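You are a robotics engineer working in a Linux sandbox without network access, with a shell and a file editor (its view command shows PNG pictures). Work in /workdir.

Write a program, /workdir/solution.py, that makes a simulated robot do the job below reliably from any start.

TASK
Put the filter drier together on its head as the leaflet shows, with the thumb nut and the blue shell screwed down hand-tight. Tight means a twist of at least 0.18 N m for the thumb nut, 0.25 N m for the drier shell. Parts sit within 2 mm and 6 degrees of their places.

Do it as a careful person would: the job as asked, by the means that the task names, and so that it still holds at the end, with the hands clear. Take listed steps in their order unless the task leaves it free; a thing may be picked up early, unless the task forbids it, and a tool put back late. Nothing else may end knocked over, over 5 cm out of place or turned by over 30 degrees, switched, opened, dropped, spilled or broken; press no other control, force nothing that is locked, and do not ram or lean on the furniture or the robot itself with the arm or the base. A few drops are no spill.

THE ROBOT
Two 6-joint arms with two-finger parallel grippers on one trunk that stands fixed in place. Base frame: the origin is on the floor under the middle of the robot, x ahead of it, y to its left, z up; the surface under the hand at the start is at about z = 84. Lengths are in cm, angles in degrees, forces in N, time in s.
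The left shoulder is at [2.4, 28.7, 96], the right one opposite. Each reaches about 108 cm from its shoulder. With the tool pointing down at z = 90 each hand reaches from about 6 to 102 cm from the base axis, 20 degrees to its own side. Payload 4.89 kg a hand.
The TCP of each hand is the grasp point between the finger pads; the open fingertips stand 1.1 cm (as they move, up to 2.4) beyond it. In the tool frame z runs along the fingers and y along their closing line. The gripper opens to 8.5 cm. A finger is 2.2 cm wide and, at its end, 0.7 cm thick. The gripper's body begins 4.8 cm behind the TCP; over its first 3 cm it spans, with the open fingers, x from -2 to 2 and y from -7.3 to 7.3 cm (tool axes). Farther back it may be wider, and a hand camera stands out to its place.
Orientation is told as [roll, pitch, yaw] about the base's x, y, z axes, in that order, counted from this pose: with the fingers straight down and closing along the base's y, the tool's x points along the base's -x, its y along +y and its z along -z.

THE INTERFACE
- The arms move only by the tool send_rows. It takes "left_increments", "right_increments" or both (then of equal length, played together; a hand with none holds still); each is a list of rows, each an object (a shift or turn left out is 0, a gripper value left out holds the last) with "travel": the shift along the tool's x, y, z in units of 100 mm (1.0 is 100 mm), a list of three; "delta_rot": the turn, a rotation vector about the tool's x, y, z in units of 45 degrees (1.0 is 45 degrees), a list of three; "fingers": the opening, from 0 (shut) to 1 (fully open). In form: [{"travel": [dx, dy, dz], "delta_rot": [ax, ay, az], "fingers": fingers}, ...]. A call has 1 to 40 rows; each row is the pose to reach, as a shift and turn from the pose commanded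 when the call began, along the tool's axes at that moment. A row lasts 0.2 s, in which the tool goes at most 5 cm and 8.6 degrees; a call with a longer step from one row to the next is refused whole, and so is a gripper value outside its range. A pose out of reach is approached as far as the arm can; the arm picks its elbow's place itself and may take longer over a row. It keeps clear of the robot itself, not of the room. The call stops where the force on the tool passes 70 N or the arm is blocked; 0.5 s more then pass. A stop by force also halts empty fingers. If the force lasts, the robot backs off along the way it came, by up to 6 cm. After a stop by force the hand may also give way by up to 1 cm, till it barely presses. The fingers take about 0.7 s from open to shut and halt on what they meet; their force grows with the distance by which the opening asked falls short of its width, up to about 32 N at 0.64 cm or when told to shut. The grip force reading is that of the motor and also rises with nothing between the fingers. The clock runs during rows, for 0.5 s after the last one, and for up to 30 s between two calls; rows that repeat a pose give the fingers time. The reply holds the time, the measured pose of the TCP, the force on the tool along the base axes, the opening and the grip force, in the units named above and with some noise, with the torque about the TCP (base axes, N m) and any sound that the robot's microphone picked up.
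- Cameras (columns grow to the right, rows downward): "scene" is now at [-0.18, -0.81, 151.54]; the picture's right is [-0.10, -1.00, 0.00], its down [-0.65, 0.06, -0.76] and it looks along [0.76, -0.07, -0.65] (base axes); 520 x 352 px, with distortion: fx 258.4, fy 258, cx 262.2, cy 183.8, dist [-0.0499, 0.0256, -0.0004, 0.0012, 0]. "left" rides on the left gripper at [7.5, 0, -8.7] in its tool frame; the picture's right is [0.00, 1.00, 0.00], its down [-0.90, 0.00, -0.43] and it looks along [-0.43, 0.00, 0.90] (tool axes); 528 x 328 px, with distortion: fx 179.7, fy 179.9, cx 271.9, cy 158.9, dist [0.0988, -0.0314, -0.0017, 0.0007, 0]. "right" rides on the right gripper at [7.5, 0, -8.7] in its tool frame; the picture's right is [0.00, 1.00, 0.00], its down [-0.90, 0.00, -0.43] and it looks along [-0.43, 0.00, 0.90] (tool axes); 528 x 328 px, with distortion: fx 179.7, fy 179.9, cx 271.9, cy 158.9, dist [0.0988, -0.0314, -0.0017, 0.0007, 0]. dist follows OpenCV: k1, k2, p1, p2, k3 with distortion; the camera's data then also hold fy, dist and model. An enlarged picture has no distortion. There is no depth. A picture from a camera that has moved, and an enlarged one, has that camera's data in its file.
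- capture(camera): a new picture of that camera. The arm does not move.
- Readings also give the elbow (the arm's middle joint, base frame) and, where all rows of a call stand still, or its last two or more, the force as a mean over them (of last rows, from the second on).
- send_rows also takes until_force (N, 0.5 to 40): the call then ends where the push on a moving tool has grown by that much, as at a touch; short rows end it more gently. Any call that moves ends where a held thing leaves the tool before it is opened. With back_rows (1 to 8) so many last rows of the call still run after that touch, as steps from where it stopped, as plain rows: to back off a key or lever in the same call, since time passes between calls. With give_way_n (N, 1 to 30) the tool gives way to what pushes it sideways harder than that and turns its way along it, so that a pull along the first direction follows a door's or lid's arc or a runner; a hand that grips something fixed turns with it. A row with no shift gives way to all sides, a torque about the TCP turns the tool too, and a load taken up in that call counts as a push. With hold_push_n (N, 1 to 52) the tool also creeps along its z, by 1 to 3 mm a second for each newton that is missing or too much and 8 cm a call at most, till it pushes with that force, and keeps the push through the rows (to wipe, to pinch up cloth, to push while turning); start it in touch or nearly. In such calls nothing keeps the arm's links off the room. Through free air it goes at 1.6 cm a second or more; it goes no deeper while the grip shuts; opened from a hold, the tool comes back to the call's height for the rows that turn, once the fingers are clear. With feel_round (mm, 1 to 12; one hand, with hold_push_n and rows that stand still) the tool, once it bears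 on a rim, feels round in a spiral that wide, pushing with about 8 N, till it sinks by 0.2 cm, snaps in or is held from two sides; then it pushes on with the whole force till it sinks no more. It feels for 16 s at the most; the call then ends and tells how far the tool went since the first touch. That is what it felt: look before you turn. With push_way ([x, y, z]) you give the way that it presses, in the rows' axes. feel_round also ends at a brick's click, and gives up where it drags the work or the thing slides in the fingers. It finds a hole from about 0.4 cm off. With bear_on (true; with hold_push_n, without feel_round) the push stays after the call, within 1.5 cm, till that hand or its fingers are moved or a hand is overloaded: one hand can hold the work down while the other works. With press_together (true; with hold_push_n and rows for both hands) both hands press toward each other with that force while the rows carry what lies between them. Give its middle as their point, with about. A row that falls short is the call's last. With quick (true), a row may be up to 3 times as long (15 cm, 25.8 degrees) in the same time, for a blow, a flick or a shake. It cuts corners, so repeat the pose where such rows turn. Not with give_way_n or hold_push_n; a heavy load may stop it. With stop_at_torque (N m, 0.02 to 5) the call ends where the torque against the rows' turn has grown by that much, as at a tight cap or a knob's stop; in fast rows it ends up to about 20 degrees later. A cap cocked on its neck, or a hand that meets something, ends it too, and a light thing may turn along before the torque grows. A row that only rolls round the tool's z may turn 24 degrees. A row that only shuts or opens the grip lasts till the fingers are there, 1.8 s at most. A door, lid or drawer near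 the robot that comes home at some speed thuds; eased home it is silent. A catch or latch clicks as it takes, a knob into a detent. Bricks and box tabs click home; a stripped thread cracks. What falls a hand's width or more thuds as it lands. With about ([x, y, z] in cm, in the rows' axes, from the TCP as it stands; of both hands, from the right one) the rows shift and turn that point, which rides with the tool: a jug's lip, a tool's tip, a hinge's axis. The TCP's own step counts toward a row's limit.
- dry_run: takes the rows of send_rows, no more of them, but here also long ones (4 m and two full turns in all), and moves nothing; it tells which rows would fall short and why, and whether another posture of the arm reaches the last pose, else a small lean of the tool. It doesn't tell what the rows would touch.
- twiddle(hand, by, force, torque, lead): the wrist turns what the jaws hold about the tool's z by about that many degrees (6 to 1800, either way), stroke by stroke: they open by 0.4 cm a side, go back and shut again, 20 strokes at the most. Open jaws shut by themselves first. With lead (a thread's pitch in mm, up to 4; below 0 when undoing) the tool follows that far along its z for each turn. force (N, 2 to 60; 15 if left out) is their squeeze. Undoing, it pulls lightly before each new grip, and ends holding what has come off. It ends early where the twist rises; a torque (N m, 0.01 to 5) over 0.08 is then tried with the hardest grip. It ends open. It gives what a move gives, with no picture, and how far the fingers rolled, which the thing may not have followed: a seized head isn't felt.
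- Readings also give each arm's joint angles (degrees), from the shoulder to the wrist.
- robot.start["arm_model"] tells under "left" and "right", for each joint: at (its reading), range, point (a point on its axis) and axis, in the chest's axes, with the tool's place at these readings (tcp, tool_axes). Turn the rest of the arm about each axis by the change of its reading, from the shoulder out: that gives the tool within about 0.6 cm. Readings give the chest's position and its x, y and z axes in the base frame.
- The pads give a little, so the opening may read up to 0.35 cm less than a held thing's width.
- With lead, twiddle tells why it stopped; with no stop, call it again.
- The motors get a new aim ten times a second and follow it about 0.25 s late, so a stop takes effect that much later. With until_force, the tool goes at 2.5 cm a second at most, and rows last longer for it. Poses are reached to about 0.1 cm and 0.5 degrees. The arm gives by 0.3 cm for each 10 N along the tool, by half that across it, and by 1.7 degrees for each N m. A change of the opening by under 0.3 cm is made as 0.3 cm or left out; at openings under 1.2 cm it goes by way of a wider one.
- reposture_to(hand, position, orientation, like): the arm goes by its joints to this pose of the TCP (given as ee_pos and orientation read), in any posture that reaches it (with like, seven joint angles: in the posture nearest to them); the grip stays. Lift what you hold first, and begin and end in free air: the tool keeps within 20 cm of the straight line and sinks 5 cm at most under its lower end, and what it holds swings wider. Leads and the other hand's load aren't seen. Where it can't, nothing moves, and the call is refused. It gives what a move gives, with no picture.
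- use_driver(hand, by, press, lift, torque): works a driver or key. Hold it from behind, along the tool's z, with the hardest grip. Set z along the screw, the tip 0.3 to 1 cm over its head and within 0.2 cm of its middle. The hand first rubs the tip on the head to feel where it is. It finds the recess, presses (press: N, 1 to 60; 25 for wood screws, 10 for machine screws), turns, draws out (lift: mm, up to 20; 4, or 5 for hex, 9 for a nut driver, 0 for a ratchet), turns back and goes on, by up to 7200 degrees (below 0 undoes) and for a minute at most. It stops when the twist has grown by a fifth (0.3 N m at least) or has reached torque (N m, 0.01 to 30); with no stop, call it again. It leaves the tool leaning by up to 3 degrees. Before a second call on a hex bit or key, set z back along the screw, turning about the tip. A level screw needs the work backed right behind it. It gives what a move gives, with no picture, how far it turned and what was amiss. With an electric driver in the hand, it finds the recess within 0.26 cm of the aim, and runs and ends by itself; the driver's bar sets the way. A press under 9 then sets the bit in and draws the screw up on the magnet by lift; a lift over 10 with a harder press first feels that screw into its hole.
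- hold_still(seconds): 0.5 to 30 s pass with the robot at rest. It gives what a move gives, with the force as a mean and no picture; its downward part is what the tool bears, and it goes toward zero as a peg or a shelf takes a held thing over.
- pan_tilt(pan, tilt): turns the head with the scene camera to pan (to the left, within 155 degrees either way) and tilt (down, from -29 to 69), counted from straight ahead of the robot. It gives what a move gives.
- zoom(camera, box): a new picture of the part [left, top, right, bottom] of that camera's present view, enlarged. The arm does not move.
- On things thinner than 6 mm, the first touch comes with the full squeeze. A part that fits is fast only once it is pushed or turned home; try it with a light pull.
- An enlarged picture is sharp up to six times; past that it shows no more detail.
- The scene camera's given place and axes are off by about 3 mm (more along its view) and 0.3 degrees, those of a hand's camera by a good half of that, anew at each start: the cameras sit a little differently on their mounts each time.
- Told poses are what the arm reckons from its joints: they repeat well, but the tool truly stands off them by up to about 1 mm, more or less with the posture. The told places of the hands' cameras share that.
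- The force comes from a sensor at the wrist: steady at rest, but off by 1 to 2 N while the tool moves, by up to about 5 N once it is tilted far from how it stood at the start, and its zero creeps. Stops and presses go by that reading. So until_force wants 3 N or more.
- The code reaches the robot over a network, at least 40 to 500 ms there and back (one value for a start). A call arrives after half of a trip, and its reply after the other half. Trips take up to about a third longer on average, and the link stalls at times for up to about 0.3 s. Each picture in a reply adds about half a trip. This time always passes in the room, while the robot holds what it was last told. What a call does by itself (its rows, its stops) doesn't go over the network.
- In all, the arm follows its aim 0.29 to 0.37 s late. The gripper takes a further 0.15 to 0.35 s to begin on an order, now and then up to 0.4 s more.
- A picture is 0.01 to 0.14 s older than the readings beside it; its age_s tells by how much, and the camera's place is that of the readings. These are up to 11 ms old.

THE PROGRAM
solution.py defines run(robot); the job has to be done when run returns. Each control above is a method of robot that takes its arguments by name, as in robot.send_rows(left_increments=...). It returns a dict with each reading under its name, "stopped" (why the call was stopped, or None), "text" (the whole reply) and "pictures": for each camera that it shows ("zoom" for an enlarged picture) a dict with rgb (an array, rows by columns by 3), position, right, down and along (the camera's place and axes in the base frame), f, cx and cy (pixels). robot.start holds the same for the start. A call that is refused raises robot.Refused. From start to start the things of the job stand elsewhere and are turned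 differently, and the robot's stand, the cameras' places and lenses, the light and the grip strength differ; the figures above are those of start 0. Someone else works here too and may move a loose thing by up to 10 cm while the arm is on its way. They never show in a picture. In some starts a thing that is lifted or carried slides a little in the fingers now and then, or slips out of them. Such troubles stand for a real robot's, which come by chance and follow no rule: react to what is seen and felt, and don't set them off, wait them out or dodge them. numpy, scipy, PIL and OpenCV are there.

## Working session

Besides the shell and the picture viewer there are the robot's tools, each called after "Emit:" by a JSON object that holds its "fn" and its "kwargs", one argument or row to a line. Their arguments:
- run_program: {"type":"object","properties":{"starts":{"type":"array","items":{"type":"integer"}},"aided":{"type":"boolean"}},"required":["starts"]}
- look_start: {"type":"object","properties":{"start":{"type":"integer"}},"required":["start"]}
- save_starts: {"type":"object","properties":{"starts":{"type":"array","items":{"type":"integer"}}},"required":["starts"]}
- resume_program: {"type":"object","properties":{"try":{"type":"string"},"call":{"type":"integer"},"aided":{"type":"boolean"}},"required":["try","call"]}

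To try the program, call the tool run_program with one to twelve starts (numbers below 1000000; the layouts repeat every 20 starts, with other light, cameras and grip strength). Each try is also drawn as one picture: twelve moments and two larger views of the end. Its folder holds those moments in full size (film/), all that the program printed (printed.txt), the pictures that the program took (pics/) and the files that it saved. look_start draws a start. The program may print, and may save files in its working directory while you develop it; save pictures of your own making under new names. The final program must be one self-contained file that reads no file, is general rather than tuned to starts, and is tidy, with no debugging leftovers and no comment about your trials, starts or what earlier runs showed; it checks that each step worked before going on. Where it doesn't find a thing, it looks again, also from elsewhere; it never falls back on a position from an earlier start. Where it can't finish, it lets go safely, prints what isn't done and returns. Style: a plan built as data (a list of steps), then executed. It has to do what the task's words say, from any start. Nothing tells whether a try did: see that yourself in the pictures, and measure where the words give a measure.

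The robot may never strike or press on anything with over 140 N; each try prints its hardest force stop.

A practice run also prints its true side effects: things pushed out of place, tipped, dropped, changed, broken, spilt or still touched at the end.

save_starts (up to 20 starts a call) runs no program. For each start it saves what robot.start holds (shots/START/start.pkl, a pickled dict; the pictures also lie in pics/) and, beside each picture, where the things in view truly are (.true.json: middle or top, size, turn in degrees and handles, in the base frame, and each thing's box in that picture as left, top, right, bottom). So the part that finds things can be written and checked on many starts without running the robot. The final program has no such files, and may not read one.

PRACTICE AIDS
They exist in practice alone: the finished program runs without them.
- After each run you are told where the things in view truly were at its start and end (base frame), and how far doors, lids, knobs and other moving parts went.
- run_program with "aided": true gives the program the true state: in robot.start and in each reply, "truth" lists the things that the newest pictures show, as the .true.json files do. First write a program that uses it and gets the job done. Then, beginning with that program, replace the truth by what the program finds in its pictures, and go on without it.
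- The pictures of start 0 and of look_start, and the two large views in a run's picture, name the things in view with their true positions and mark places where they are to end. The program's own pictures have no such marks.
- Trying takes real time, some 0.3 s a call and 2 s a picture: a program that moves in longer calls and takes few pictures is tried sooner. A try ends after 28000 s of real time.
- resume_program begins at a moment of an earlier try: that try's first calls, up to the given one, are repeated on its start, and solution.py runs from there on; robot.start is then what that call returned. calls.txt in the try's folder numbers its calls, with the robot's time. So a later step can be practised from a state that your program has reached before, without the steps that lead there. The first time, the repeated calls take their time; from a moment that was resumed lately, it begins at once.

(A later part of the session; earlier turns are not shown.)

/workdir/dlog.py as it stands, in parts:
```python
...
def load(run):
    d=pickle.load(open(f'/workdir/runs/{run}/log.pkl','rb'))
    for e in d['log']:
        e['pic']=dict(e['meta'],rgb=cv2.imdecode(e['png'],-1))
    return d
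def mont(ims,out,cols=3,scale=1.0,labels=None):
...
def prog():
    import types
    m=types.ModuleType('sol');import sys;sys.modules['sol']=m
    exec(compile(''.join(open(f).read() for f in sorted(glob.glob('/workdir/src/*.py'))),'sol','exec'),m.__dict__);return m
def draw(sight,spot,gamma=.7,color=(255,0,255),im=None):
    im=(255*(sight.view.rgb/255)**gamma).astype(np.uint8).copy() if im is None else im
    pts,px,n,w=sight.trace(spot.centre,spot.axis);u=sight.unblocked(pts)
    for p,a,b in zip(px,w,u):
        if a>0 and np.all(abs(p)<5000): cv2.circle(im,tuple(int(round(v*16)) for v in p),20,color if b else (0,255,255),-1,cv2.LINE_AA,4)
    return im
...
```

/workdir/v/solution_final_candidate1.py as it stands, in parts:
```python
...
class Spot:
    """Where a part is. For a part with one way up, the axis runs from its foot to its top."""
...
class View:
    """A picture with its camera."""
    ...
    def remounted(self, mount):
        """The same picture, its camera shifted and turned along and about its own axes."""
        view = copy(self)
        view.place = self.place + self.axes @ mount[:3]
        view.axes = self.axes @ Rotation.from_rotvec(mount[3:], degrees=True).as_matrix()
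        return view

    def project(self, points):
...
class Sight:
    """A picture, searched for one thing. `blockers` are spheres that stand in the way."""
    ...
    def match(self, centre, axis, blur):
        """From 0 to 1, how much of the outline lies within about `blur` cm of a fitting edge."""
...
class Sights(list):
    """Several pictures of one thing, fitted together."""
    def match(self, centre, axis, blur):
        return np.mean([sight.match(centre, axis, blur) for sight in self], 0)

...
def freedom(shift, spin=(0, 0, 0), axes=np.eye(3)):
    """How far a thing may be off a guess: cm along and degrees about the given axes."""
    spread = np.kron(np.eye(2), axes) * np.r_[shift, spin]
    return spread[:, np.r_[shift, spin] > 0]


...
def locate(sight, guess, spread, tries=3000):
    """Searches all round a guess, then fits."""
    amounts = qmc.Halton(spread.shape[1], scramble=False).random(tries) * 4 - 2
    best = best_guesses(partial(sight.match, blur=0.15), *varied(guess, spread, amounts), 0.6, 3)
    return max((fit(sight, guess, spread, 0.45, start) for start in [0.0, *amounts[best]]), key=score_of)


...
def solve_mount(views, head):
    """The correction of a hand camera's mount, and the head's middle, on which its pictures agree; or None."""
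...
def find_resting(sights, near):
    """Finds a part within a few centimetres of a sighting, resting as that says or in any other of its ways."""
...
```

Emit:
{"fn": "run_program", "kwargs": {
  "starts": [36,37,38,39,40,41,42,43,44,45],
  "aided": false
}}

```text
start 36: the program ran to its end; ended at 892 s after 262 calls; force stops 0; side effects: none; picture: runs/029_start36/film.png
truly, at the start (base frame, cm): sealing ring middle [71.0, 16.0, 85.7], turned -90.0 degrees; strainer middle [87.9, 15.2, 84.6], turned 1.0 degrees; desiccant core middle [71.8, 8.3, 87.0], turned -76.0 degrees; thumb nut middle [69.1, -7.6, 84.7], turned -50.0 degrees; drier shell middle [63.4, 2.9, 86.9], turned 79.0 degrees; vice jaw middle [61.0, 41.0, 91.0], slid to 0.0 (shut 0.0, open 8.0); vice screw bar middle [53.5, 41.0, 88.6], turned to 0.0 degrees (shut 0.0, open 200.0)
truly, at the end (base frame, cm): sealing ring middle [80.0, 2.1, 87.8], turned -90.0 degrees; strainer middle [80.0, 2.0, 89.6], turned -80.0 degrees; desiccant core middle [80.0, 2.0, 93.2], turned -76.0 degrees; thumb nut middle [80.0, 2.0, 96.8], turned -28.0 degrees; drier shell middle [80.0, 2.0, 93.4], turned -164.0 degrees; vice screw bar middle [53.5, 41.0, 88.6], turned to 0.0 degrees (shut 0.0, open 200.0); vice jaw middle [61.0, 41.0, 91.0], slid to 0.0 (shut 0.0, open 8.0)
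truly, parts that move: vice jaw slides from 0 (shut) to 80 (open) mm: 0 at the start, 0 to 0 on the way, 0 at the end; vice screw bar turns from 0 (shut) to 200 (open) degrees: 0 at the start, 0 to 0 on the way, 0 at the end; left carton flap turns from 0 (shut) to 190 (open) degrees: 100 at the start, 100 to 100 on the way, 100 at the end; back carton flap turns from 0 (shut) to 190 (open) degrees: 104 at the start, 104 to 104 on the way, 104 at the end
put the strainer on: the fingers did not get a hold on the strainer
The thumb nut is down and has borne 0.20 N m.
The drier shell is down and has borne 0.38 N m.
The filter drier is assembled and tight.

start 37: the program ran to its end; ended at 650 s after 229 calls; force stops 0; side effects: none; picture: runs/029_start37/film.png
truly, at the start (base frame, cm): sealing ring middle [55.4, 1.3, 85.7], turned -93.0 degrees; strainer middle [64.0, -0.6, 84.6], turned 71.0 degrees; desiccant core middle [71.1, 11.5, 87.0], turned 140.0 degrees; thumb nut middle [73.8, -2.1, 84.7], turned -3.0 degrees; drier shell middle [67.4, -32.7, 86.9], turned -29.0 degrees; vice jaw middle [46.0, 26.0, 91.0], slid to 0.0 (shut 0.0, open 8.0); vice screw bar middle [38.5, 26.0, 88.6], turned to 0.0 degrees (shut 0.0, open 200.0)
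truly, at the end (base frame, cm): sealing ring middle [65.1, -13.0, 87.8], turned -67.0 degrees; strainer middle [65.0, -13.0, 89.6], turned 86.0 degrees; desiccant core middle [65.0, -13.0, 93.2], turned 125.0 degrees; thumb nut middle [65.0, -13.0, 96.9], turned 14.0 degrees; drier shell middle [65.0, -13.0, 93.4], turned 164.0 degrees; vice jaw middle [46.0, 26.0, 91.0], slid to 0.0 (shut 0.0, open 8.0); vice screw bar middle [38.5, 26.0, 88.6], turned to 0.0 degrees (shut 0.0, open 200.0)
truly, parts that move: vice jaw slides from 0 (shut) to 80 (open) mm: 0 at the start, 0 to 0 on the way, 0 at the end; vice screw bar turns from 0 (shut) to 200 (open) degrees: 0 at the start, 0 to 0 on the way, 0 at the end; left carton flap turns from 0 (shut) to 190 (open) degrees: 100 at the start, 100 to 100 on the way, 100 at the end; back carton flap turns from 0 (shut) to 190 (open) degrees: 104 at the start, 104 to 104 on the way, 104 at the end; front carton flap turns from 0 (shut) to 190 (open) degrees: 98 at the start, 98 to 98 on the way, 98 at the end
The thumb nut is down and has borne 0.26 N m.
The drier shell is down and has borne 0.38 N m.
The filter drier is assembled and tight.

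start 38: the program ran to its end; ended at 737 s after 259 calls; force stops 0; side effects: none; picture: runs/029_start38/film.png
truly, at the start (base frame, cm): sealing ring middle [56.0, 21.1, 85.7], turned -86.0 degrees; strainer middle [52.6, 6.7, 84.6], turned 73.0 degrees; desiccant core middle [60.0, 29.9, 87.0], turned 145.0 degrees; thumb nut middle [71.2, 17.5, 84.7], turned 138.0 degrees; drier shell middle [51.7, -5.7, 86.9], turned 156.0 degrees; vice jaw middle [46.0, 46.0, 91.0], slid to 0.0 (shut 0.0, open 8.0); vice screw bar middle [38.5, 46.0, 88.6], turned to 0.0 degrees (shut 0.0, open 200.0); left carton flap middle [81.3, -32.5, 108.1], turned to 100.0 degrees (shut 0.0, open 190.0)
truly, at the end (base frame, cm): sealing ring middle [65.0, 6.9, 87.8], turned -116.0 degrees; strainer middle [65.0, 7.0, 89.6], turned 9.0 degrees; desiccant core middle [65.0, 7.0, 93.2], turned 132.0 degrees; thumb nut middle [65.0, 7.0, 96.8], turned 122.0 degrees; drier shell middle [65.0, 7.0, 93.4], turned -163.0 degrees; vice jaw middle [46.0, 46.0, 91.0], slid to 0.0 (shut 0.0, open 8.0); vice screw bar middle [38.5, 46.0, 88.6], turned to 0.0 degrees (shut 0.0, open 200.0)
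truly, parts that move: vice jaw slides from 0 (shut) to 80 (open) mm: 0 at the start, 0 to 0 on the way, 0 at the end; vice screw bar turns from 0 (shut) to 200 (open) degrees: 0 at the start, 0 to 0 on the way, 0 at the end; left carton flap turns from 0 (shut) to 190 (open) degrees: 100 at the start, 100 to 100 on the way, 100 at the end; back carton flap turns from 0 (shut) to 190 (open) degrees: 104 at the start, 104 to 104 on the way, 104 at the end; front carton flap turns from 0 (shut) to 190 (open) degrees: 98 at the start, 98 to 98 on the way, 98 at the end
put the strainer on: the strainer is not where it was seen
The thumb nut is down and has borne 0.27 N m.
The drier shell is down and has borne 0.38 N m.
The filter drier is assembled and tight.

start 39: the program ran to its end; ended at 704 s after 216 calls; force stops 0; side effects: none; picture: runs/029_start39/film.png
truly, at the start (base frame, cm): sealing ring middle [61.0, 1.0, 85.7], turned -90.0 degrees; strainer middle [83.1, -4.0, 84.6], turned 178.0 degrees; desiccant core middle [55.1, -8.4, 87.0], turned -70.0 degrees; thumb nut middle [64.0, -27.3, 84.7], turned 24.0 degrees; drier shell middle [77.8, -23.3, 86.9], turned -17.0 degrees; vice jaw middle [51.0, 26.0, 91.0], slid to 0.0 (shut 0.0, open 8.0); vice screw bar middle [43.5, 26.0, 88.6], turned to 0.0 degrees (shut 0.0, open 200.0); left carton flap middle [86.3, -52.5, 108.1], turned to 100.0 degrees (shut 0.0, open 190.0)
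truly, at the end (base frame, cm): sealing ring middle [70.0, -13.0, 87.8], turned -90.0 degrees; strainer middle [69.9, -13.0, 89.6], turned -178.0 degrees; desiccant core middle [69.9, -13.0, 93.2], turned -65.0 degrees; thumb nut middle [70.0, -13.0, 96.8], turned 51.0 degrees; drier shell middle [70.0, -13.0, 93.4], turned -77.0 degrees; vice screw bar middle [43.5, 26.0, 88.6], turned to 0.0 degrees (shut 0.0, open 200.0); vice jaw middle [51.0, 26.0, 91.0], slid to 0.0 (shut 0.0, open 8.0)
truly, parts that move: vice jaw slides from 0 (shut) to 80 (open) mm: 0 at the start, 0 to 0 on the way, 0 at the end; vice screw bar turns from 0 (shut) to 200 (open) degrees: 0 at the start, 0 to 0 on the way, 0 at the end; left carton flap turns from 0 (shut) to 190 (open) degrees: 100 at the start, 100 to 100 on the way, 100 at the end; back carton flap turns from 0 (shut) to 190 (open) degrees: 104 at the start, 104 to 104 on the way, 104 at the end
The thumb nut is down and has borne 0.27 N m.
The drier shell is down and has borne 0.38 N m.
The filter drier is assembled and tight.

start 40: the program ran to its end; ended at 825 s after 256 calls; force stops 0; side effects: none; picture: runs/029_start40/film.png
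truly, at the start (base frame, cm): sealing ring middle [66.7, 0.8, 85.7], turned -87.0 degrees; strainer middle [85.0, 1.5, 84.6], turned -39.0 degrees; desiccant core middle [82.1, 15.4, 87.0], turned -147.0 degrees; thumb nut middle [73.8, 0.4, 84.7], turned -122.0 degrees; drier shell middle [61.8, -19.7, 86.9], turned -116.0 degrees; vice jaw middle [56.0, 26.0, 91.0], slid to 0.0 (shut 0.0, open 8.0); vice screw bar middle [48.5, 26.0, 88.6], turned to 0.0 degrees (shut 0.0, open 200.0); left carton flap middle [91.3, -52.5, 108.1], turned to 100.0 degrees (shut 0.0, open 190.0)
truly, at the end (base frame, cm): sealing ring middle [75.0, -13.0, 87.8], turned -85.0 degrees; strainer middle [75.0, -13.1, 89.6], turned -56.0 degrees; desiccant core middle [75.1, -13.0, 93.2], turned -161.0 degrees; thumb nut middle [75.0, -13.0, 96.9], turned -105.0 degrees; drier shell middle [75.0, -13.0, 93.4], turned -166.0 degrees; vice screw bar middle [48.5, 26.0, 88.6], turned to 0.0 degrees (shut 0.0, open 200.0); vice jaw middle [56.0, 26.0, 91.0], slid to 0.0 (shut 0.0, open 8.0)
truly, parts that move: vice jaw slides from 0 (shut) to 80 (open) mm: 0 at the start, 0 to 0 on the way, 0 at the end; vice screw bar turns from 0 (shut) to 200 (open) degrees: 0 at the start, 0 to 0 on the way, 0 at the end; left carton flap turns from 0 (shut) to 190 (open) degrees: 100 at the start, 100 to 100 on the way, 100 at the end; back carton flap turns from 0 (shut) to 190 (open) degrees: 104 at the start, 104 to 104 on the way, 104 at the end
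The thumb nut is down and has borne 0.27 N m.
The drier shell is down and has borne 0.38 N m.
The filter drier is assembled and tight.

start 41: the program ran to its end; ended at 1145 s after 484 calls; force stops 0; side effects: none; picture: runs/029_start41/film.png
truly, at the start (base frame, cm): sealing ring middle [51.0, 11.0, 85.7], turned -90.0 degrees; strainer middle [45.8, -2.7, 84.6], turned -153.0 degrees; desiccant core middle [43.5, 17.9, 87.0], turned -75.0 degrees; thumb nut middle [56.7, -15.7, 84.7], turned 154.0 degrees; drier shell middle [72.3, -22.5, 86.9], turned -137.0 degrees; vice jaw middle [41.0, 36.0, 91.0], slid to 0.0 (shut 0.0, open 8.0); vice screw bar middle [33.5, 36.0, 88.6], turned to 0.0 degrees (shut 0.0, open 200.0); left carton flap middle [76.3, -42.5, 108.1], turned to 100.0 degrees (shut 0.0, open 190.0)
truly, at the end (base frame, cm): 
truly, parts that move: vice jaw slides from 0 (shut) to 80 (open) mm: 0 at the start, 0 to 0 on the way, 0 at the end; vice screw bar turns from 0 (shut) to 200 (open) degrees: 0 at the start, 0 to 0 on the way, 0 at the end; left carton flap turns from 0 (shut) to 190 (open) degrees: 100 at the start, 100 to 100 on the way, 100 at the end; back carton flap turns from 0 (shut) to 190 (open) degrees: 104 at the start, 104 to 104 on the way, 104 at the end
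put the desiccant core on: the desiccant core slipped out of the fingers
put the thumb nut on: the thumb nut slipped out of the fingers
put the thumb nut on: the thumb nut is not where it was seen
put the thumb nut on: the thumb nut is not where it was seen
put the thumb nut on: the thumb nut is not where it was seen
put the thumb nut on: the thumb nut is not where it was seen
put the thumb nut on: the thumb nut is not where it was seen
put the thumb nut on: the thumb nut is not where it was seen
put the thumb nut on: the thumb nut is not where it was seen
put the thumb nut on: the thumb nut is not where it was seen
put the thumb nut on: the thumb nut is not where it was seen
put the thumb nut on: the thumb nut is not where it was seen
put the thumb nut on: the thumb nut is not where it was seen
Not done: put the thumb nut on; screw the thumb nut down; put the shell on; screw the shell down; take the hands clear

start 42: the program ran to its end; ended at 687 s after 250 calls; force stops 0; side effects: none; picture: runs/029_start42/film.png
truly, at the start (base frame, cm): sealing ring middle [51.2, 15.5, 85.7], turned -91.0 degrees; strainer middle [53.3, -17.6, 84.6], turned -47.0 degrees; desiccant core middle [47.5, -1.5, 87.0], turned 90.0 degrees; thumb nut middle [61.7, 15.9, 84.7], turned -177.0 degrees; drier shell middle [41.3, 10.0, 86.9], turned -53.0 degrees; vice jaw middle [41.0, 41.0, 91.0], slid to 0.0 (shut 0.0, open 8.0); vice screw bar middle [33.5, 41.0, 88.6], turned to 0.0 degrees (shut 0.0, open 200.0); left carton flap middle [76.3, -37.5, 108.1], turned to 100.0 degrees (shut 0.0, open 190.0)
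truly, at the end (base frame, cm): sealing ring middle [60.0, 2.0, 87.8], turned -72.0 degrees; strainer middle [60.0, 2.0, 89.6], turned -2.0 degrees; desiccant core middle [60.1, 2.0, 93.2], turned 90.0 degrees; thumb nut middle [60.0, 2.0, 96.8], turned -178.0 degrees; drier shell middle [60.0, 2.0, 93.5], turned 170.0 degrees; vice jaw middle [41.0, 41.0, 91.0], slid to 0.0 (shut 0.0, open 8.0); vice screw bar middle [33.5, 41.0, 88.6], turned to 0.0 degrees (shut 0.0, open 200.0); left carton flap middle [76.3, -37.5, 108.1], turned to 100.0 degrees (shut 0.0, open 190.0)
truly, parts that move: vice jaw slides from 0 (shut) to 80 (open) mm: 0 at the start, 0 to 0 on the way, 0 at the end; vice screw bar turns from 0 (shut) to 200 (open) degrees: 0 at the start, 0 to 0 on the way, 0 at the end; left carton flap turns from 0 (shut) to 190 (open) degrees: 100 at the start, 100 to 100 on the way, 100 at the end; back carton flap turns from 0 (shut) to 190 (open) degrees: 104 at the start, 104 to 104 on the way, 104 at the end
The thumb nut is down and has borne 0.27 N m.
The drier shell is down and has borne 0.38 N m.
The filter drier is assembled and tight.

start 43: the program ran to its end; ended at 831 s after 272 calls; force stops 0; side effects: none; picture: runs/029_start43/film.png
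truly, at the start (base frame, cm): sealing ring middle [66.0, 11.0, 85.7], turned -90.0 degrees; strainer middle [63.8, -0.7, 84.6], turned 90.0 degrees; desiccant core middle [80.6, 7.0, 87.0], turned -126.0 degrees; thumb nut middle [57.9, -3.5, 84.7], turned -177.0 degrees; drier shell middle [76.8, -13.6, 86.9], turned 157.0 degrees
truly, at the end (base frame, cm): sealing ring middle [75.0, -3.0, 87.8], turned -84.0 degrees; strainer middle [75.0, -3.0, 89.6], turned 83.0 degrees; desiccant core middle [75.0, -3.0, 93.2], turned -141.0 degrees; thumb nut middle [75.0, -3.0, 96.9], turned -177.0 degrees; drier shell middle [75.0, -3.0, 93.4], turned 149.0 degrees; vice screw bar middle [48.5, 36.0, 88.6], turned to 0.0 degrees (shut 0.0, open 200.0); vice jaw middle [56.0, 36.0, 91.0], slid to 0.0 (shut 0.0, open 8.0)
truly, parts that move: vice screw bar turns from 0 (shut) to 200 (open) degrees: 0 at the start, 0 to 0 on the way, 0 at the end; vice jaw slides from 0 (shut) to 80 (open) mm: 0 at the start, 0 to 0 on the way, 0 at the end; left carton flap turns from 0 (shut) to 190 (open) degrees: 100 at the start, 100 to 100 on the way, 100 at the end; back carton flap turns from 0 (shut) to 190 (open) degrees: 104 at the start, 104 to 104 on the way, 104 at the end
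The thumb nut is down and has borne 0.27 N m.
The drier shell is down and has borne 0.38 N m.
The filter drier is assembled and tight.

start 44: the program ran to its end; ended at 815 s after 238 calls; force stops 0; side effects: none; picture: runs/029_start44/film.png
truly, at the start (base frame, cm): sealing ring middle [55.9, 5.8, 85.7], turned -93.0 degrees; strainer middle [52.3, -15.8, 84.6], turned 82.0 degrees; desiccant core middle [57.3, 16.7, 87.0], turned 136.0 degrees; thumb nut middle [54.4, -9.6, 84.7], turned 116.0 degrees; drier shell middle [76.9, 1.3, 86.9], turned 141.0 degrees; vice jaw middle [46.0, 31.0, 91.0], slid to 0.0 (shut 0.0, open 8.0); vice screw bar middle [38.5, 31.0, 88.6], turned to 0.0 degrees (shut 0.0, open 200.0)
truly, at the end (base frame, cm): sealing ring middle [65.0, -8.0, 87.8], turned -77.0 degrees; strainer middle [65.0, -8.0, 89.6], turned 36.0 degrees; desiccant core middle [65.0, -8.1, 93.2], turned 120.0 degrees; thumb nut middle [65.0, -8.0, 96.8], turned 127.0 degrees; drier shell middle [65.0, -8.0, 93.4], turned -168.0 degrees; vice jaw middle [46.0, 31.0, 91.0], slid to 0.0 (shut 0.0, open 8.0); vice screw bar middle [38.5, 31.0, 88.6], turned to 0.0 degrees (shut 0.0, open 200.0)
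truly, parts that move: vice jaw slides from 0 (shut) to 80 (open) mm: 0 at the start, 0 to 0 on the way, 0 at the end; vice screw bar turns from 0 (shut) to 200 (open) degrees: 0 at the start, 0 to 0 on the way, 0 at the end; left carton flap turns from 0 (shut) to 190 (open) degrees: 100 at the start, 100 to 100 on the way, 100 at the end; back carton flap turns from 0 (shut) to 190 (open) degrees: 104 at the start, 104 to 104 on the way, 104 at the end
The thumb nut is down and has borne 0.27 N m.
The drier shell is down and has borne 0.38 N m.
The filter drier is assembled and tight.

start 45: the program ran to its end; ended at 957 s after 309 calls; force stops 0; side effects: none; picture: runs/029_start45/film.png
truly, at the start (base frame, cm): sealing ring middle [51.0, 21.0, 85.7], turned -90.0 degrees; strainer middle [48.8, 14.2, 84.6], turned -29.0 degrees; desiccant core middle [53.7, -2.6, 87.0], turned 18.0 degrees; thumb nut middle [47.0, 7.4, 84.7], turned 14.0 degrees; drier shell middle [51.8, -13.0, 86.9], turned 33.0 degrees; vice jaw middle [41.0, 46.0, 91.0], slid to 0.0 (shut 0.0, open 8.0); vice screw bar middle [33.5, 46.0, 88.6], turned to 0.0 degrees (shut 0.0, open 200.0)
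truly, at the end (base frame, cm): sealing ring middle [60.0, 7.0, 87.8], turned -89.0 degrees; strainer middle [60.0, 7.0, 89.6], turned -12.0 degrees; desiccant core middle [60.0, 7.0, 93.2], turned 33.0 degrees; thumb nut middle [60.0, 7.0, 96.8], turned 167.0 degrees; drier shell middle [60.0, 7.0, 93.4], turned -151.0 degrees; vice jaw middle [41.0, 46.0, 91.0], slid to 0.0 (shut 0.0, open 8.0); vice screw bar middle [33.5, 46.0, 88.6], turned to 0.0 degrees (shut 0.0, open 200.0)
truly, parts that move: vice jaw slides from 0 (shut) to 80 (open) mm: 0 at the start, 0 to 0 on the way, 0 at the end; vice screw bar turns from 0 (shut) to 200 (open) degrees: 0 at the start, 0 to 0 on the way, 0 at the end; left carton flap turns from 0 (shut) to 190 (open) degrees: 100 at the start, 100 to 100 on the way, 100 at the end; back carton flap turns from 0 (shut) to 190 (open) degrees: 104 at the start, 104 to 104 on the way, 104 at the end
put the thumb nut on: the thumb nut slipped out of the fingers
put the thumb nut on: the thumb nut was put down, to be taken anew
The thumb nut is down and has borne 0.27 N m.
The drier shell is down and has borne 0.38 N m.
The filter drier is assembled and tight.
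```

View /workdir/runs/029_start41/film.png

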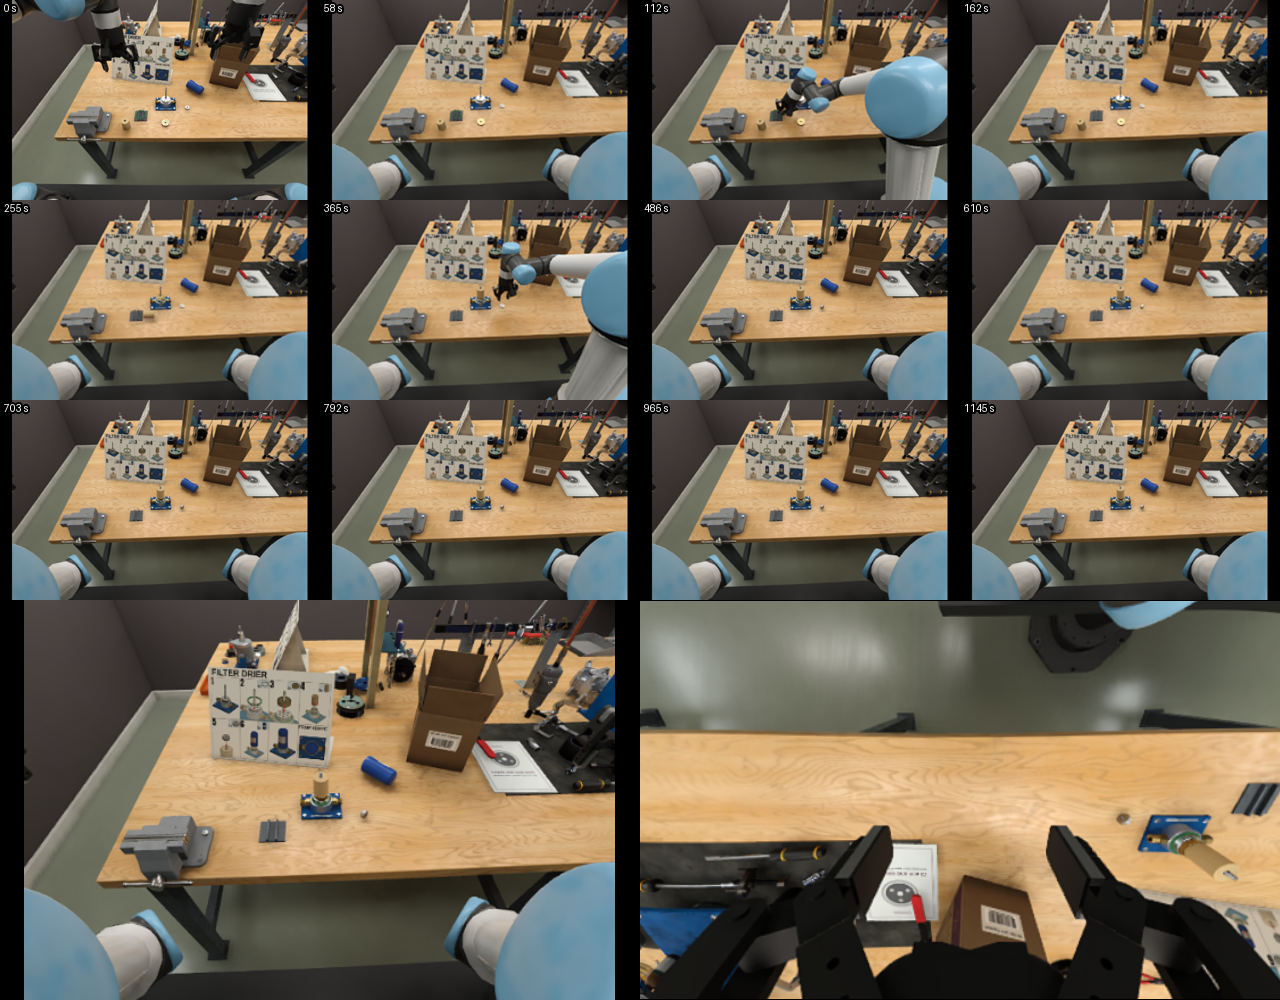

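```bash
cd /workdir; ls runs/029_start41 runs/029_start41/film; ls runs/029_start41/pics | wc -l; cut -c1-150 runs/029_start41/calls.txt | sed -n 150,260p
```

```text
runs/029_start41:
calls.txt
film
film.png
pics
printed.txt
solution.py

runs/029_start41/film:
00_0s.png
01_58s.png
02_112s.png
03_162s.png
04_255s.png
05_365s.png
06_486s.png
07_610s.png
08_703s.png
09_792s.png
10_965s.png
11_1145s.png
524
150 318.7 s send_rows
151 318.9 s zoom
152 320.7 s send_rows
153 321.9 s send_rows
154 323.2 s send_rows
155 326.0 s send_rows
156 329.4 s send_rows
157 332.0 s send_rows
158 333.4 s send_rows
159 335.7 s send_rows
160 339.1 s send_rows
161 340.8 s send_rows
162 341.0 s zoom
163 345.9 s send_rows
164 346.1 s capture
165 346.5 s zoom
166 346.8 s zoom
167 347.2 s zoom
168 347.5 s zoom
169 347.9 s zoom
170 348.2 s zoom
171 355.8 s send_rows
172 356.0 s zoom
173 362.7 s send_rows
174 365.1 s send_rows
175 365.4 s zoom
176 367.1 s send_rows
177 370.3 s send_rows
178 371.6 s send_rows
179 373.2 s send_rows
180 374.8 s send_rows
181 376.9 s send_rows
182 377.1 s zoom
183 379.8 s send_rows
184 382.1 s send_rows
185 386.4 s send_rows
186 386.6 s capture
187 387.0 s zoom
188 387.3 s zoom
189 387.7 s zoom
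190 388.0 s zoom
191 388.4 s zoom
192 388.7 s zoom
193 398.9 s send_rows
194 400.9 s send_rows
195 401.1 s zoom
196 407.0 s send_rows
197 408.7 s send_rows
198 408.9 s zoom
199 414.5 s send_rows
200 420.1 s send_rows
201 421.7 s send_rows
202 421.9 s capture
203 422.2 s zoom
204 422.6 s zoom
205 422.9 s zoom
206 423.3 s zoom
207 423.6 s zoom
208 424.0 s zoom
209 432.8 s send_rows
210 433.0 s zoom
211 439.0 s send_rows
212 440.6 s send_rows
213 440.8 s zoom
214 446.9 s send_rows
215 452.5 s send_rows
216 454.1 s send_rows
217 454.3 s capture
218 454.6 s zoom
219 455.0 s zoom
220 455.3 s zoom
221 455.7 s zoom
222 456.0 s zoom
223 456.4 s zoom
224 465.1 s send_rows
225 465.3 s zoom
226 471.2 s send_rows
227 472.9 s send_rows
228 473.2 s zoom
229 478.6 s send_rows
230 484.1 s send_rows
231 485.7 s send_rows
232 486.0 s capture
233 486.3 s zoom
234 486.7 s zoom
235 487.0 s zoom
236 487.4 s zoom
237 487.7 s zoom
238 488.0 s zoom
239 498.5 s send_rows
240 498.8 s zoom
241 499.1 s zoom
242 507.1 s send_rows
243 507.4 s zoom
244 507.7 s zoom
245 514.2 s send_rows
246 514.5 s zoom
247 514.8 s zoom
248 521.2 s send_rows
249 525.7 s send_rows
250 525.9 s zoom
251 526.3 s zoom
252 535.0 s send_rows
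253 539.4 s send_rows
254 539.6 s zoom
255 539.9 s zoom
256 548.4 s send_rows
257 548.6 s zoom
258 549.0 s zoom
259 555.8 s send_rows
260 556.1 s zoom
```

```bash
cd /workdir && ls runs/029_start41/pics | grep -v json | sed -n 60,130p | tr '\n' ' '; cat mont.py; cat dlog.py
```

```text
151_zoom.png 152_zoom.png 153_zoom.png 154_zoom.png 156_zoom.png 160_zoom.png 166_zoom.png 176_zoom.png 178_zoom.png 191_zoom.png 193_scene.png 194_zoom.png 195_zoom.png 196_zoom.png 197_zoom.png 198_zoom.png 199_zoom.png 201_zoom.png 205_zoom.png 212_zoom.png 217_scene.png 218_zoom.png 219_zoom.png 220_zoom.png 221_zoom.png 222_zoom.png 223_zoom.png 226_zoom.png 230_zoom.png 234_scene.png 235_zoom.png 236_zoom.png 237_zoom.png 238_zoom.png 239_zoom.png 240_zoom.png 242_zoom.png 245_zoom.png 250_scene.png 251_zoom.png 252_zoom.png 253_zoom.png 254_zoom.png 255_zoom.png 256_zoom.png 258_zoom.png 261_zoom.png 266_scene.png 267_zoom.png 268_zoom.png 269_zoom.png 270_zoom.png 271_zoom.png 272_zoom.png 274_zoom.png 275_zoom.png 277_zoom.png 278_zoom.png 281_zoom.png 282_zoom.png 285_zoom.png 286_zoom.png 289_zoom.png 290_zoom.png 293_zoom.png 294_zoom.png 296_zoom.png 299_zoom.png 303_scene.png 304_zoom.png 305_zoom.png import sys
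from PIL import Image
def mont(out, files, cols=2, scale=1):
    ims=[Image.open(f).convert('RGB') for f in files]
    ims=[i.resize((int(i.width*scale),int(i.height*scale)),Image.LANCZOS) for i in ims]
    w=max(i.width for i in ims); h=max(i.height for i in ims)
    rows=(len(ims)+cols-1)//cols
    M=Image.new('RGB',(w*cols,h*rows))
    for k,i in enumerate(ims): M.paste(i,((k%cols)*w,(k//cols)*h))
    M.save(out)
if __name__=='__main__':
    mont(sys.argv[1],sys.argv[4:],int(sys.argv[2]),float(sys.argv[3]))
import pickle,cv2,numpy as np,glob
def load(run):
    d=pickle.load(open(f'/workdir/runs/{run}/log.pkl','rb'))
    for e in d['log']:
        e['pic']=dict(e['meta'],rgb=cv2.imdecode(e['png'],-1))
    return d
def mont(ims,out,cols=3,scale=1.0,labels=None):
    ims=[cv2.resize(np.clip(np.asarray(i),0,255).astype(np.uint8),None,fx=scale,fy=scale,interpolation=cv2.INTER_AREA if scale<1 else cv2.INTER_LINEAR) for i in ims]
    ims=[np.dstack([i]*3) if i.ndim==2 else i for i in ims]
    h=max(i.shape[0] for i in ims);w=max(i.shape[1] for i in ims);rows=-(-len(ims)//cols)
    M=np.zeros((rows*h,cols*w,3),np.uint8)
    for k,i in enumerate(ims):
        y,x=k//cols*h,k%cols*w;M[y:y+i.shape[0],x:x+i.shape[1]]=i
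        if labels:
            cv2.putText(M,str(labels[k]),(x+3,y+13),0,.42,(0,0,0),3);cv2.putText(M,str(labels[k]),(x+3,y+13),0,.42,(255,255,0),1)
    cv2.imwrite('/workdir/v/'+out,M[...,::-1])
def prog():
    import types
    m=types.ModuleType('sol');import sys;sys.modules['sol']=m
    exec(compile(''.join(open(f).read() for f in sorted(glob.glob('/workdir/src/*.py'))),'sol','exec'),m.__dict__);return m
def draw(sight,spot,gamma=.7,color=(255,0,255),im=None):
    im=(255*(sight.view.rgb/255)**gamma).astype(np.uint8).copy() if im is None else im
    pts,px,n,w=sight.trace(spot.centre,spot.axis);u=sight.unblocked(pts)
    for p,a,b in zip(px,w,u):
        if a>0 and np.all(abs(p)<5000): cv2.circle(im,tuple(int(round(v*16)) for v in p),20,color if b else (0,255,255),-1,cv2.LINE_AA,4)
    return im
RUNS=['012_start0']+[f'013_start{s}' for s in range(1,11)]
np.set_printoptions(suppress=True,precision=2,linewidth=170)
def setup(S,e):
    """view, arm pose, opening and a Room as they were at a logged picture"""
    v=S.View(e['pic']).remounted(e['mount']);r=S.Room()
    for p in S.PARTS+(S.HEAD,S.STAND):
        if p.name in e['spots']: r.spots[p]=S.Spot(p,*e['spots'][p.name])
    if e['cam']=='scene': return v,None,r,r.blockers
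    p,R,op,held=e['arms'][e['cam']];pose=S.Pose(p,R)
    return v,pose,r,lambda part:np.vstack([r.blockers(part),S.placed(pose,S.hand_spheres(op))])
```

```bash
cd /workdir && P=runs/029_start41/pics && python3 mont.py v/m41.png 3 0.8 $P/212_zoom.png $P/226_zoom.png $P/230_zoom.png $P/242_zoom.png $P/245_zoom.png $P/258_zoom.png $P/261_zoom.png $P/296_zoom.png $P/299_zoom.png; cat $P/226_zoom.json; ls $P | grep -c json
```

```text
{"position": [52.33, -15.7, 106.06], "right": [-0.0021, 1.0, 0.0013], "down": [0.9911, 0.0019, 0.1331], "along": [0.1331, 0.0016, -0.9911], "f": 667.3, "cx": 245.9, "cy": 147.0, "age_s": 0.019}262
```

View /workdir/v/m41.png

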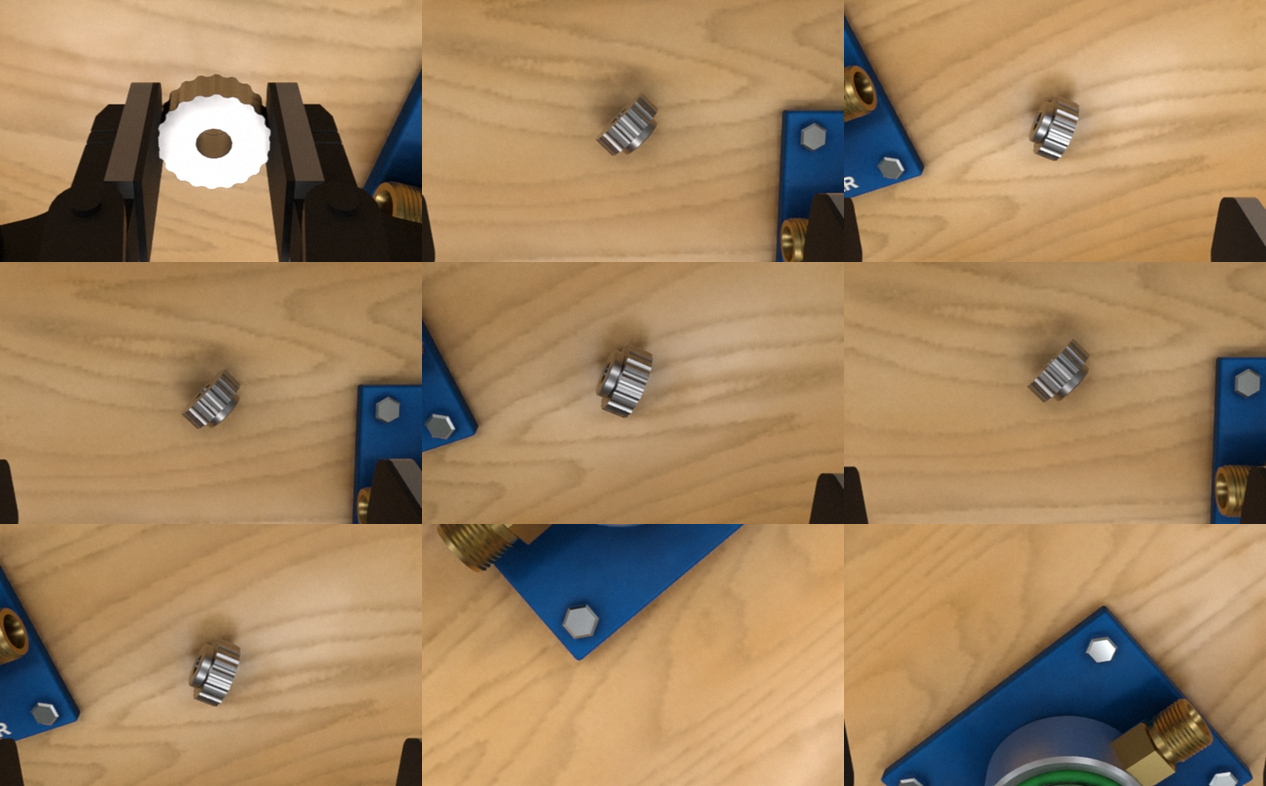

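```bash
cd /workdir && cat > t_41.py <<'E'
import json,sys,glob,numpy as np,cv2
from PIL import Image
import dlog
S=dlog.prog()
def V(run,n):
    f=glob.glob(f'runs/{run}/pics/{n:03d}_*.png')[0]
    d=json.load(open(f[:-4]+'.json'));d['rgb']=np.array(Image.open(f).convert('RGB'));return S.View(d)
if __name__=='__main__':
    run='029_start41'
    fs=sorted(glob.glob(f'runs/{run}/pics/*_zoom.json'))[:26]
    for f in fs: print(f[-13:],json.load(open(f))['position'])
    for n in (226,230,242,245,258,261): print(n,V(run,n).place)
E
python3 t_41.py
```

```text
006_zoom.json [-0.32, 0.0, 151.17]
007_zoom.json [-0.32, 0.0, 151.17]
008_zoom.json [-0.32, 0.0, 151.17]
009_zoom.json [-0.32, 0.0, 151.17]
012_zoom.json [-0.74, -0.35, 150.46]
014_zoom.json [-0.74, -0.35, 150.46]
015_zoom.json [-0.74, -0.35, 150.46]
016_zoom.json [-0.74, -0.35, 150.46]
017_zoom.json [-0.74, -0.35, 150.46]
018_zoom.json [-0.74, -0.35, 150.46]
019_zoom.json [-0.74, -0.35, 150.46]
023_zoom.json [67.04, -2.71, 111.18]
026_zoom.json [54.26, 6.38, 107.15]
028_zoom.json [57.37, -2.66, 113.76]
031_zoom.json [54.2, -11.8, 107.14]
033_zoom.json [59.56, -4.84, 113.79]
039_zoom.json [67.08, -2.63, 111.1]
042_zoom.json [59.49, -4.77, 113.68]
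044_zoom.json [54.28, -11.73, 107.08]
047_zoom.json [57.41, -2.64, 113.7]
049_zoom.json [54.32, 6.51, 107.1]
053_zoom.json [-0.74, -0.35, 150.46]
054_zoom.json [-0.74, -0.35, 150.46]
055_zoom.json [-0.74, -0.35, 150.46]
056_zoom.json [-0.74, -0.35, 150.46]
057_zoom.json [-0.74, -0.35, 150.46]
226 [ 52.33 -15.7  106.06]
230 [ 64.44 -17.79 104.24]
242 [ 52.13 -16.12 106.03]
245 [ 63.64 -17.85 104.31]
258 [ 53.45 -15.52 106.1 ]
261 [ 64.58 -18.46 104.28]
```

```bash
cd /workdir && cat > t_41b.py <<'E'
from t_41 import *
run='029_start41'
head=S.Spot(S.HEAD,np.array([60.,-3,84]),np.array([1.,0,0]))
for ns in ((23,26,28,31,33),(39,42,44,47,49)):
    print(S.solve_mount([V(run,n) for n in ns],head))
mount=S.solve_mount([V(run,n) for n in (39,42,44,47,49)],head)[0]
ims=[];lab=[]
for a,b in ((226,230),(242,245),(258,261)):
    ss=S.Sights([S.Sight(V(run,n).remounted(mount),S.NUT) for n in (a,b)])
    near=S.Spot(S.NUT,np.array([55.6,-15.3,84.65]),S.UP)
    sq=S.find_resting(ss,near)
    fr=S.locate(ss,sq,S.freedom((1,1,.8),(15,15,15)),20000)
    print(sq.centre,sq.axis,sq.score,fr.centre,fr.axis,fr.score,[s.match(sq.centre,sq.axis,.05) for s in ss])
    for s in ss:
        for sp in (sq,fr):
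            im=dlog.draw(s,sp);c=s.view.project(sp.centre).astype(int)
            ims.append(im[max(c[1]-70,0):c[1]+70,max(c[0]-70,0):c[0]+70]);lab.append(round(sp.score,2))
dlog.mont(ims,'m41b.png',4,2.0,lab)
E
python3 t_41b.py
```

```text
(array([0.07, 0.01, 0.16, 0.04, 0.03, 0.02]), array([59.95, -3.04, 84.  ]))
(array([ 0.  ,  0.07,  0.12,  0.02, -0.05, -0.  ]), array([59.99, -2.95, 84.  ]))
[ 55.58 -15.23  85.27] [-0.7  -0.71  0.  ] 0.4546669561817258 [ 55.62 -15.18  85.31] [-0.68 -0.73 -0.06] 0.4864476958807346 [np.float64(0.4003362884089239), np.float64(0.5089976239545277)]
[ 55.53 -15.21  85.27] [-0.7  -0.71  0.  ] 0.3974913754930791 [ 55.56 -15.21  85.3 ] [-0.69 -0.72 -0.02] 0.4000992519509161 [np.float64(0.36202699628602414), np.float64(0.4329557547001341)]
[ 55.6  -15.23  85.27] [-0.71 -0.71  0.  ] 0.48359261860749136 [ 55.6  -15.22  85.28] [-0.69 -0.72 -0.03] 0.5077198000680611 [np.float64(0.5198910545936697), np.float64(0.447294182621313)]
```

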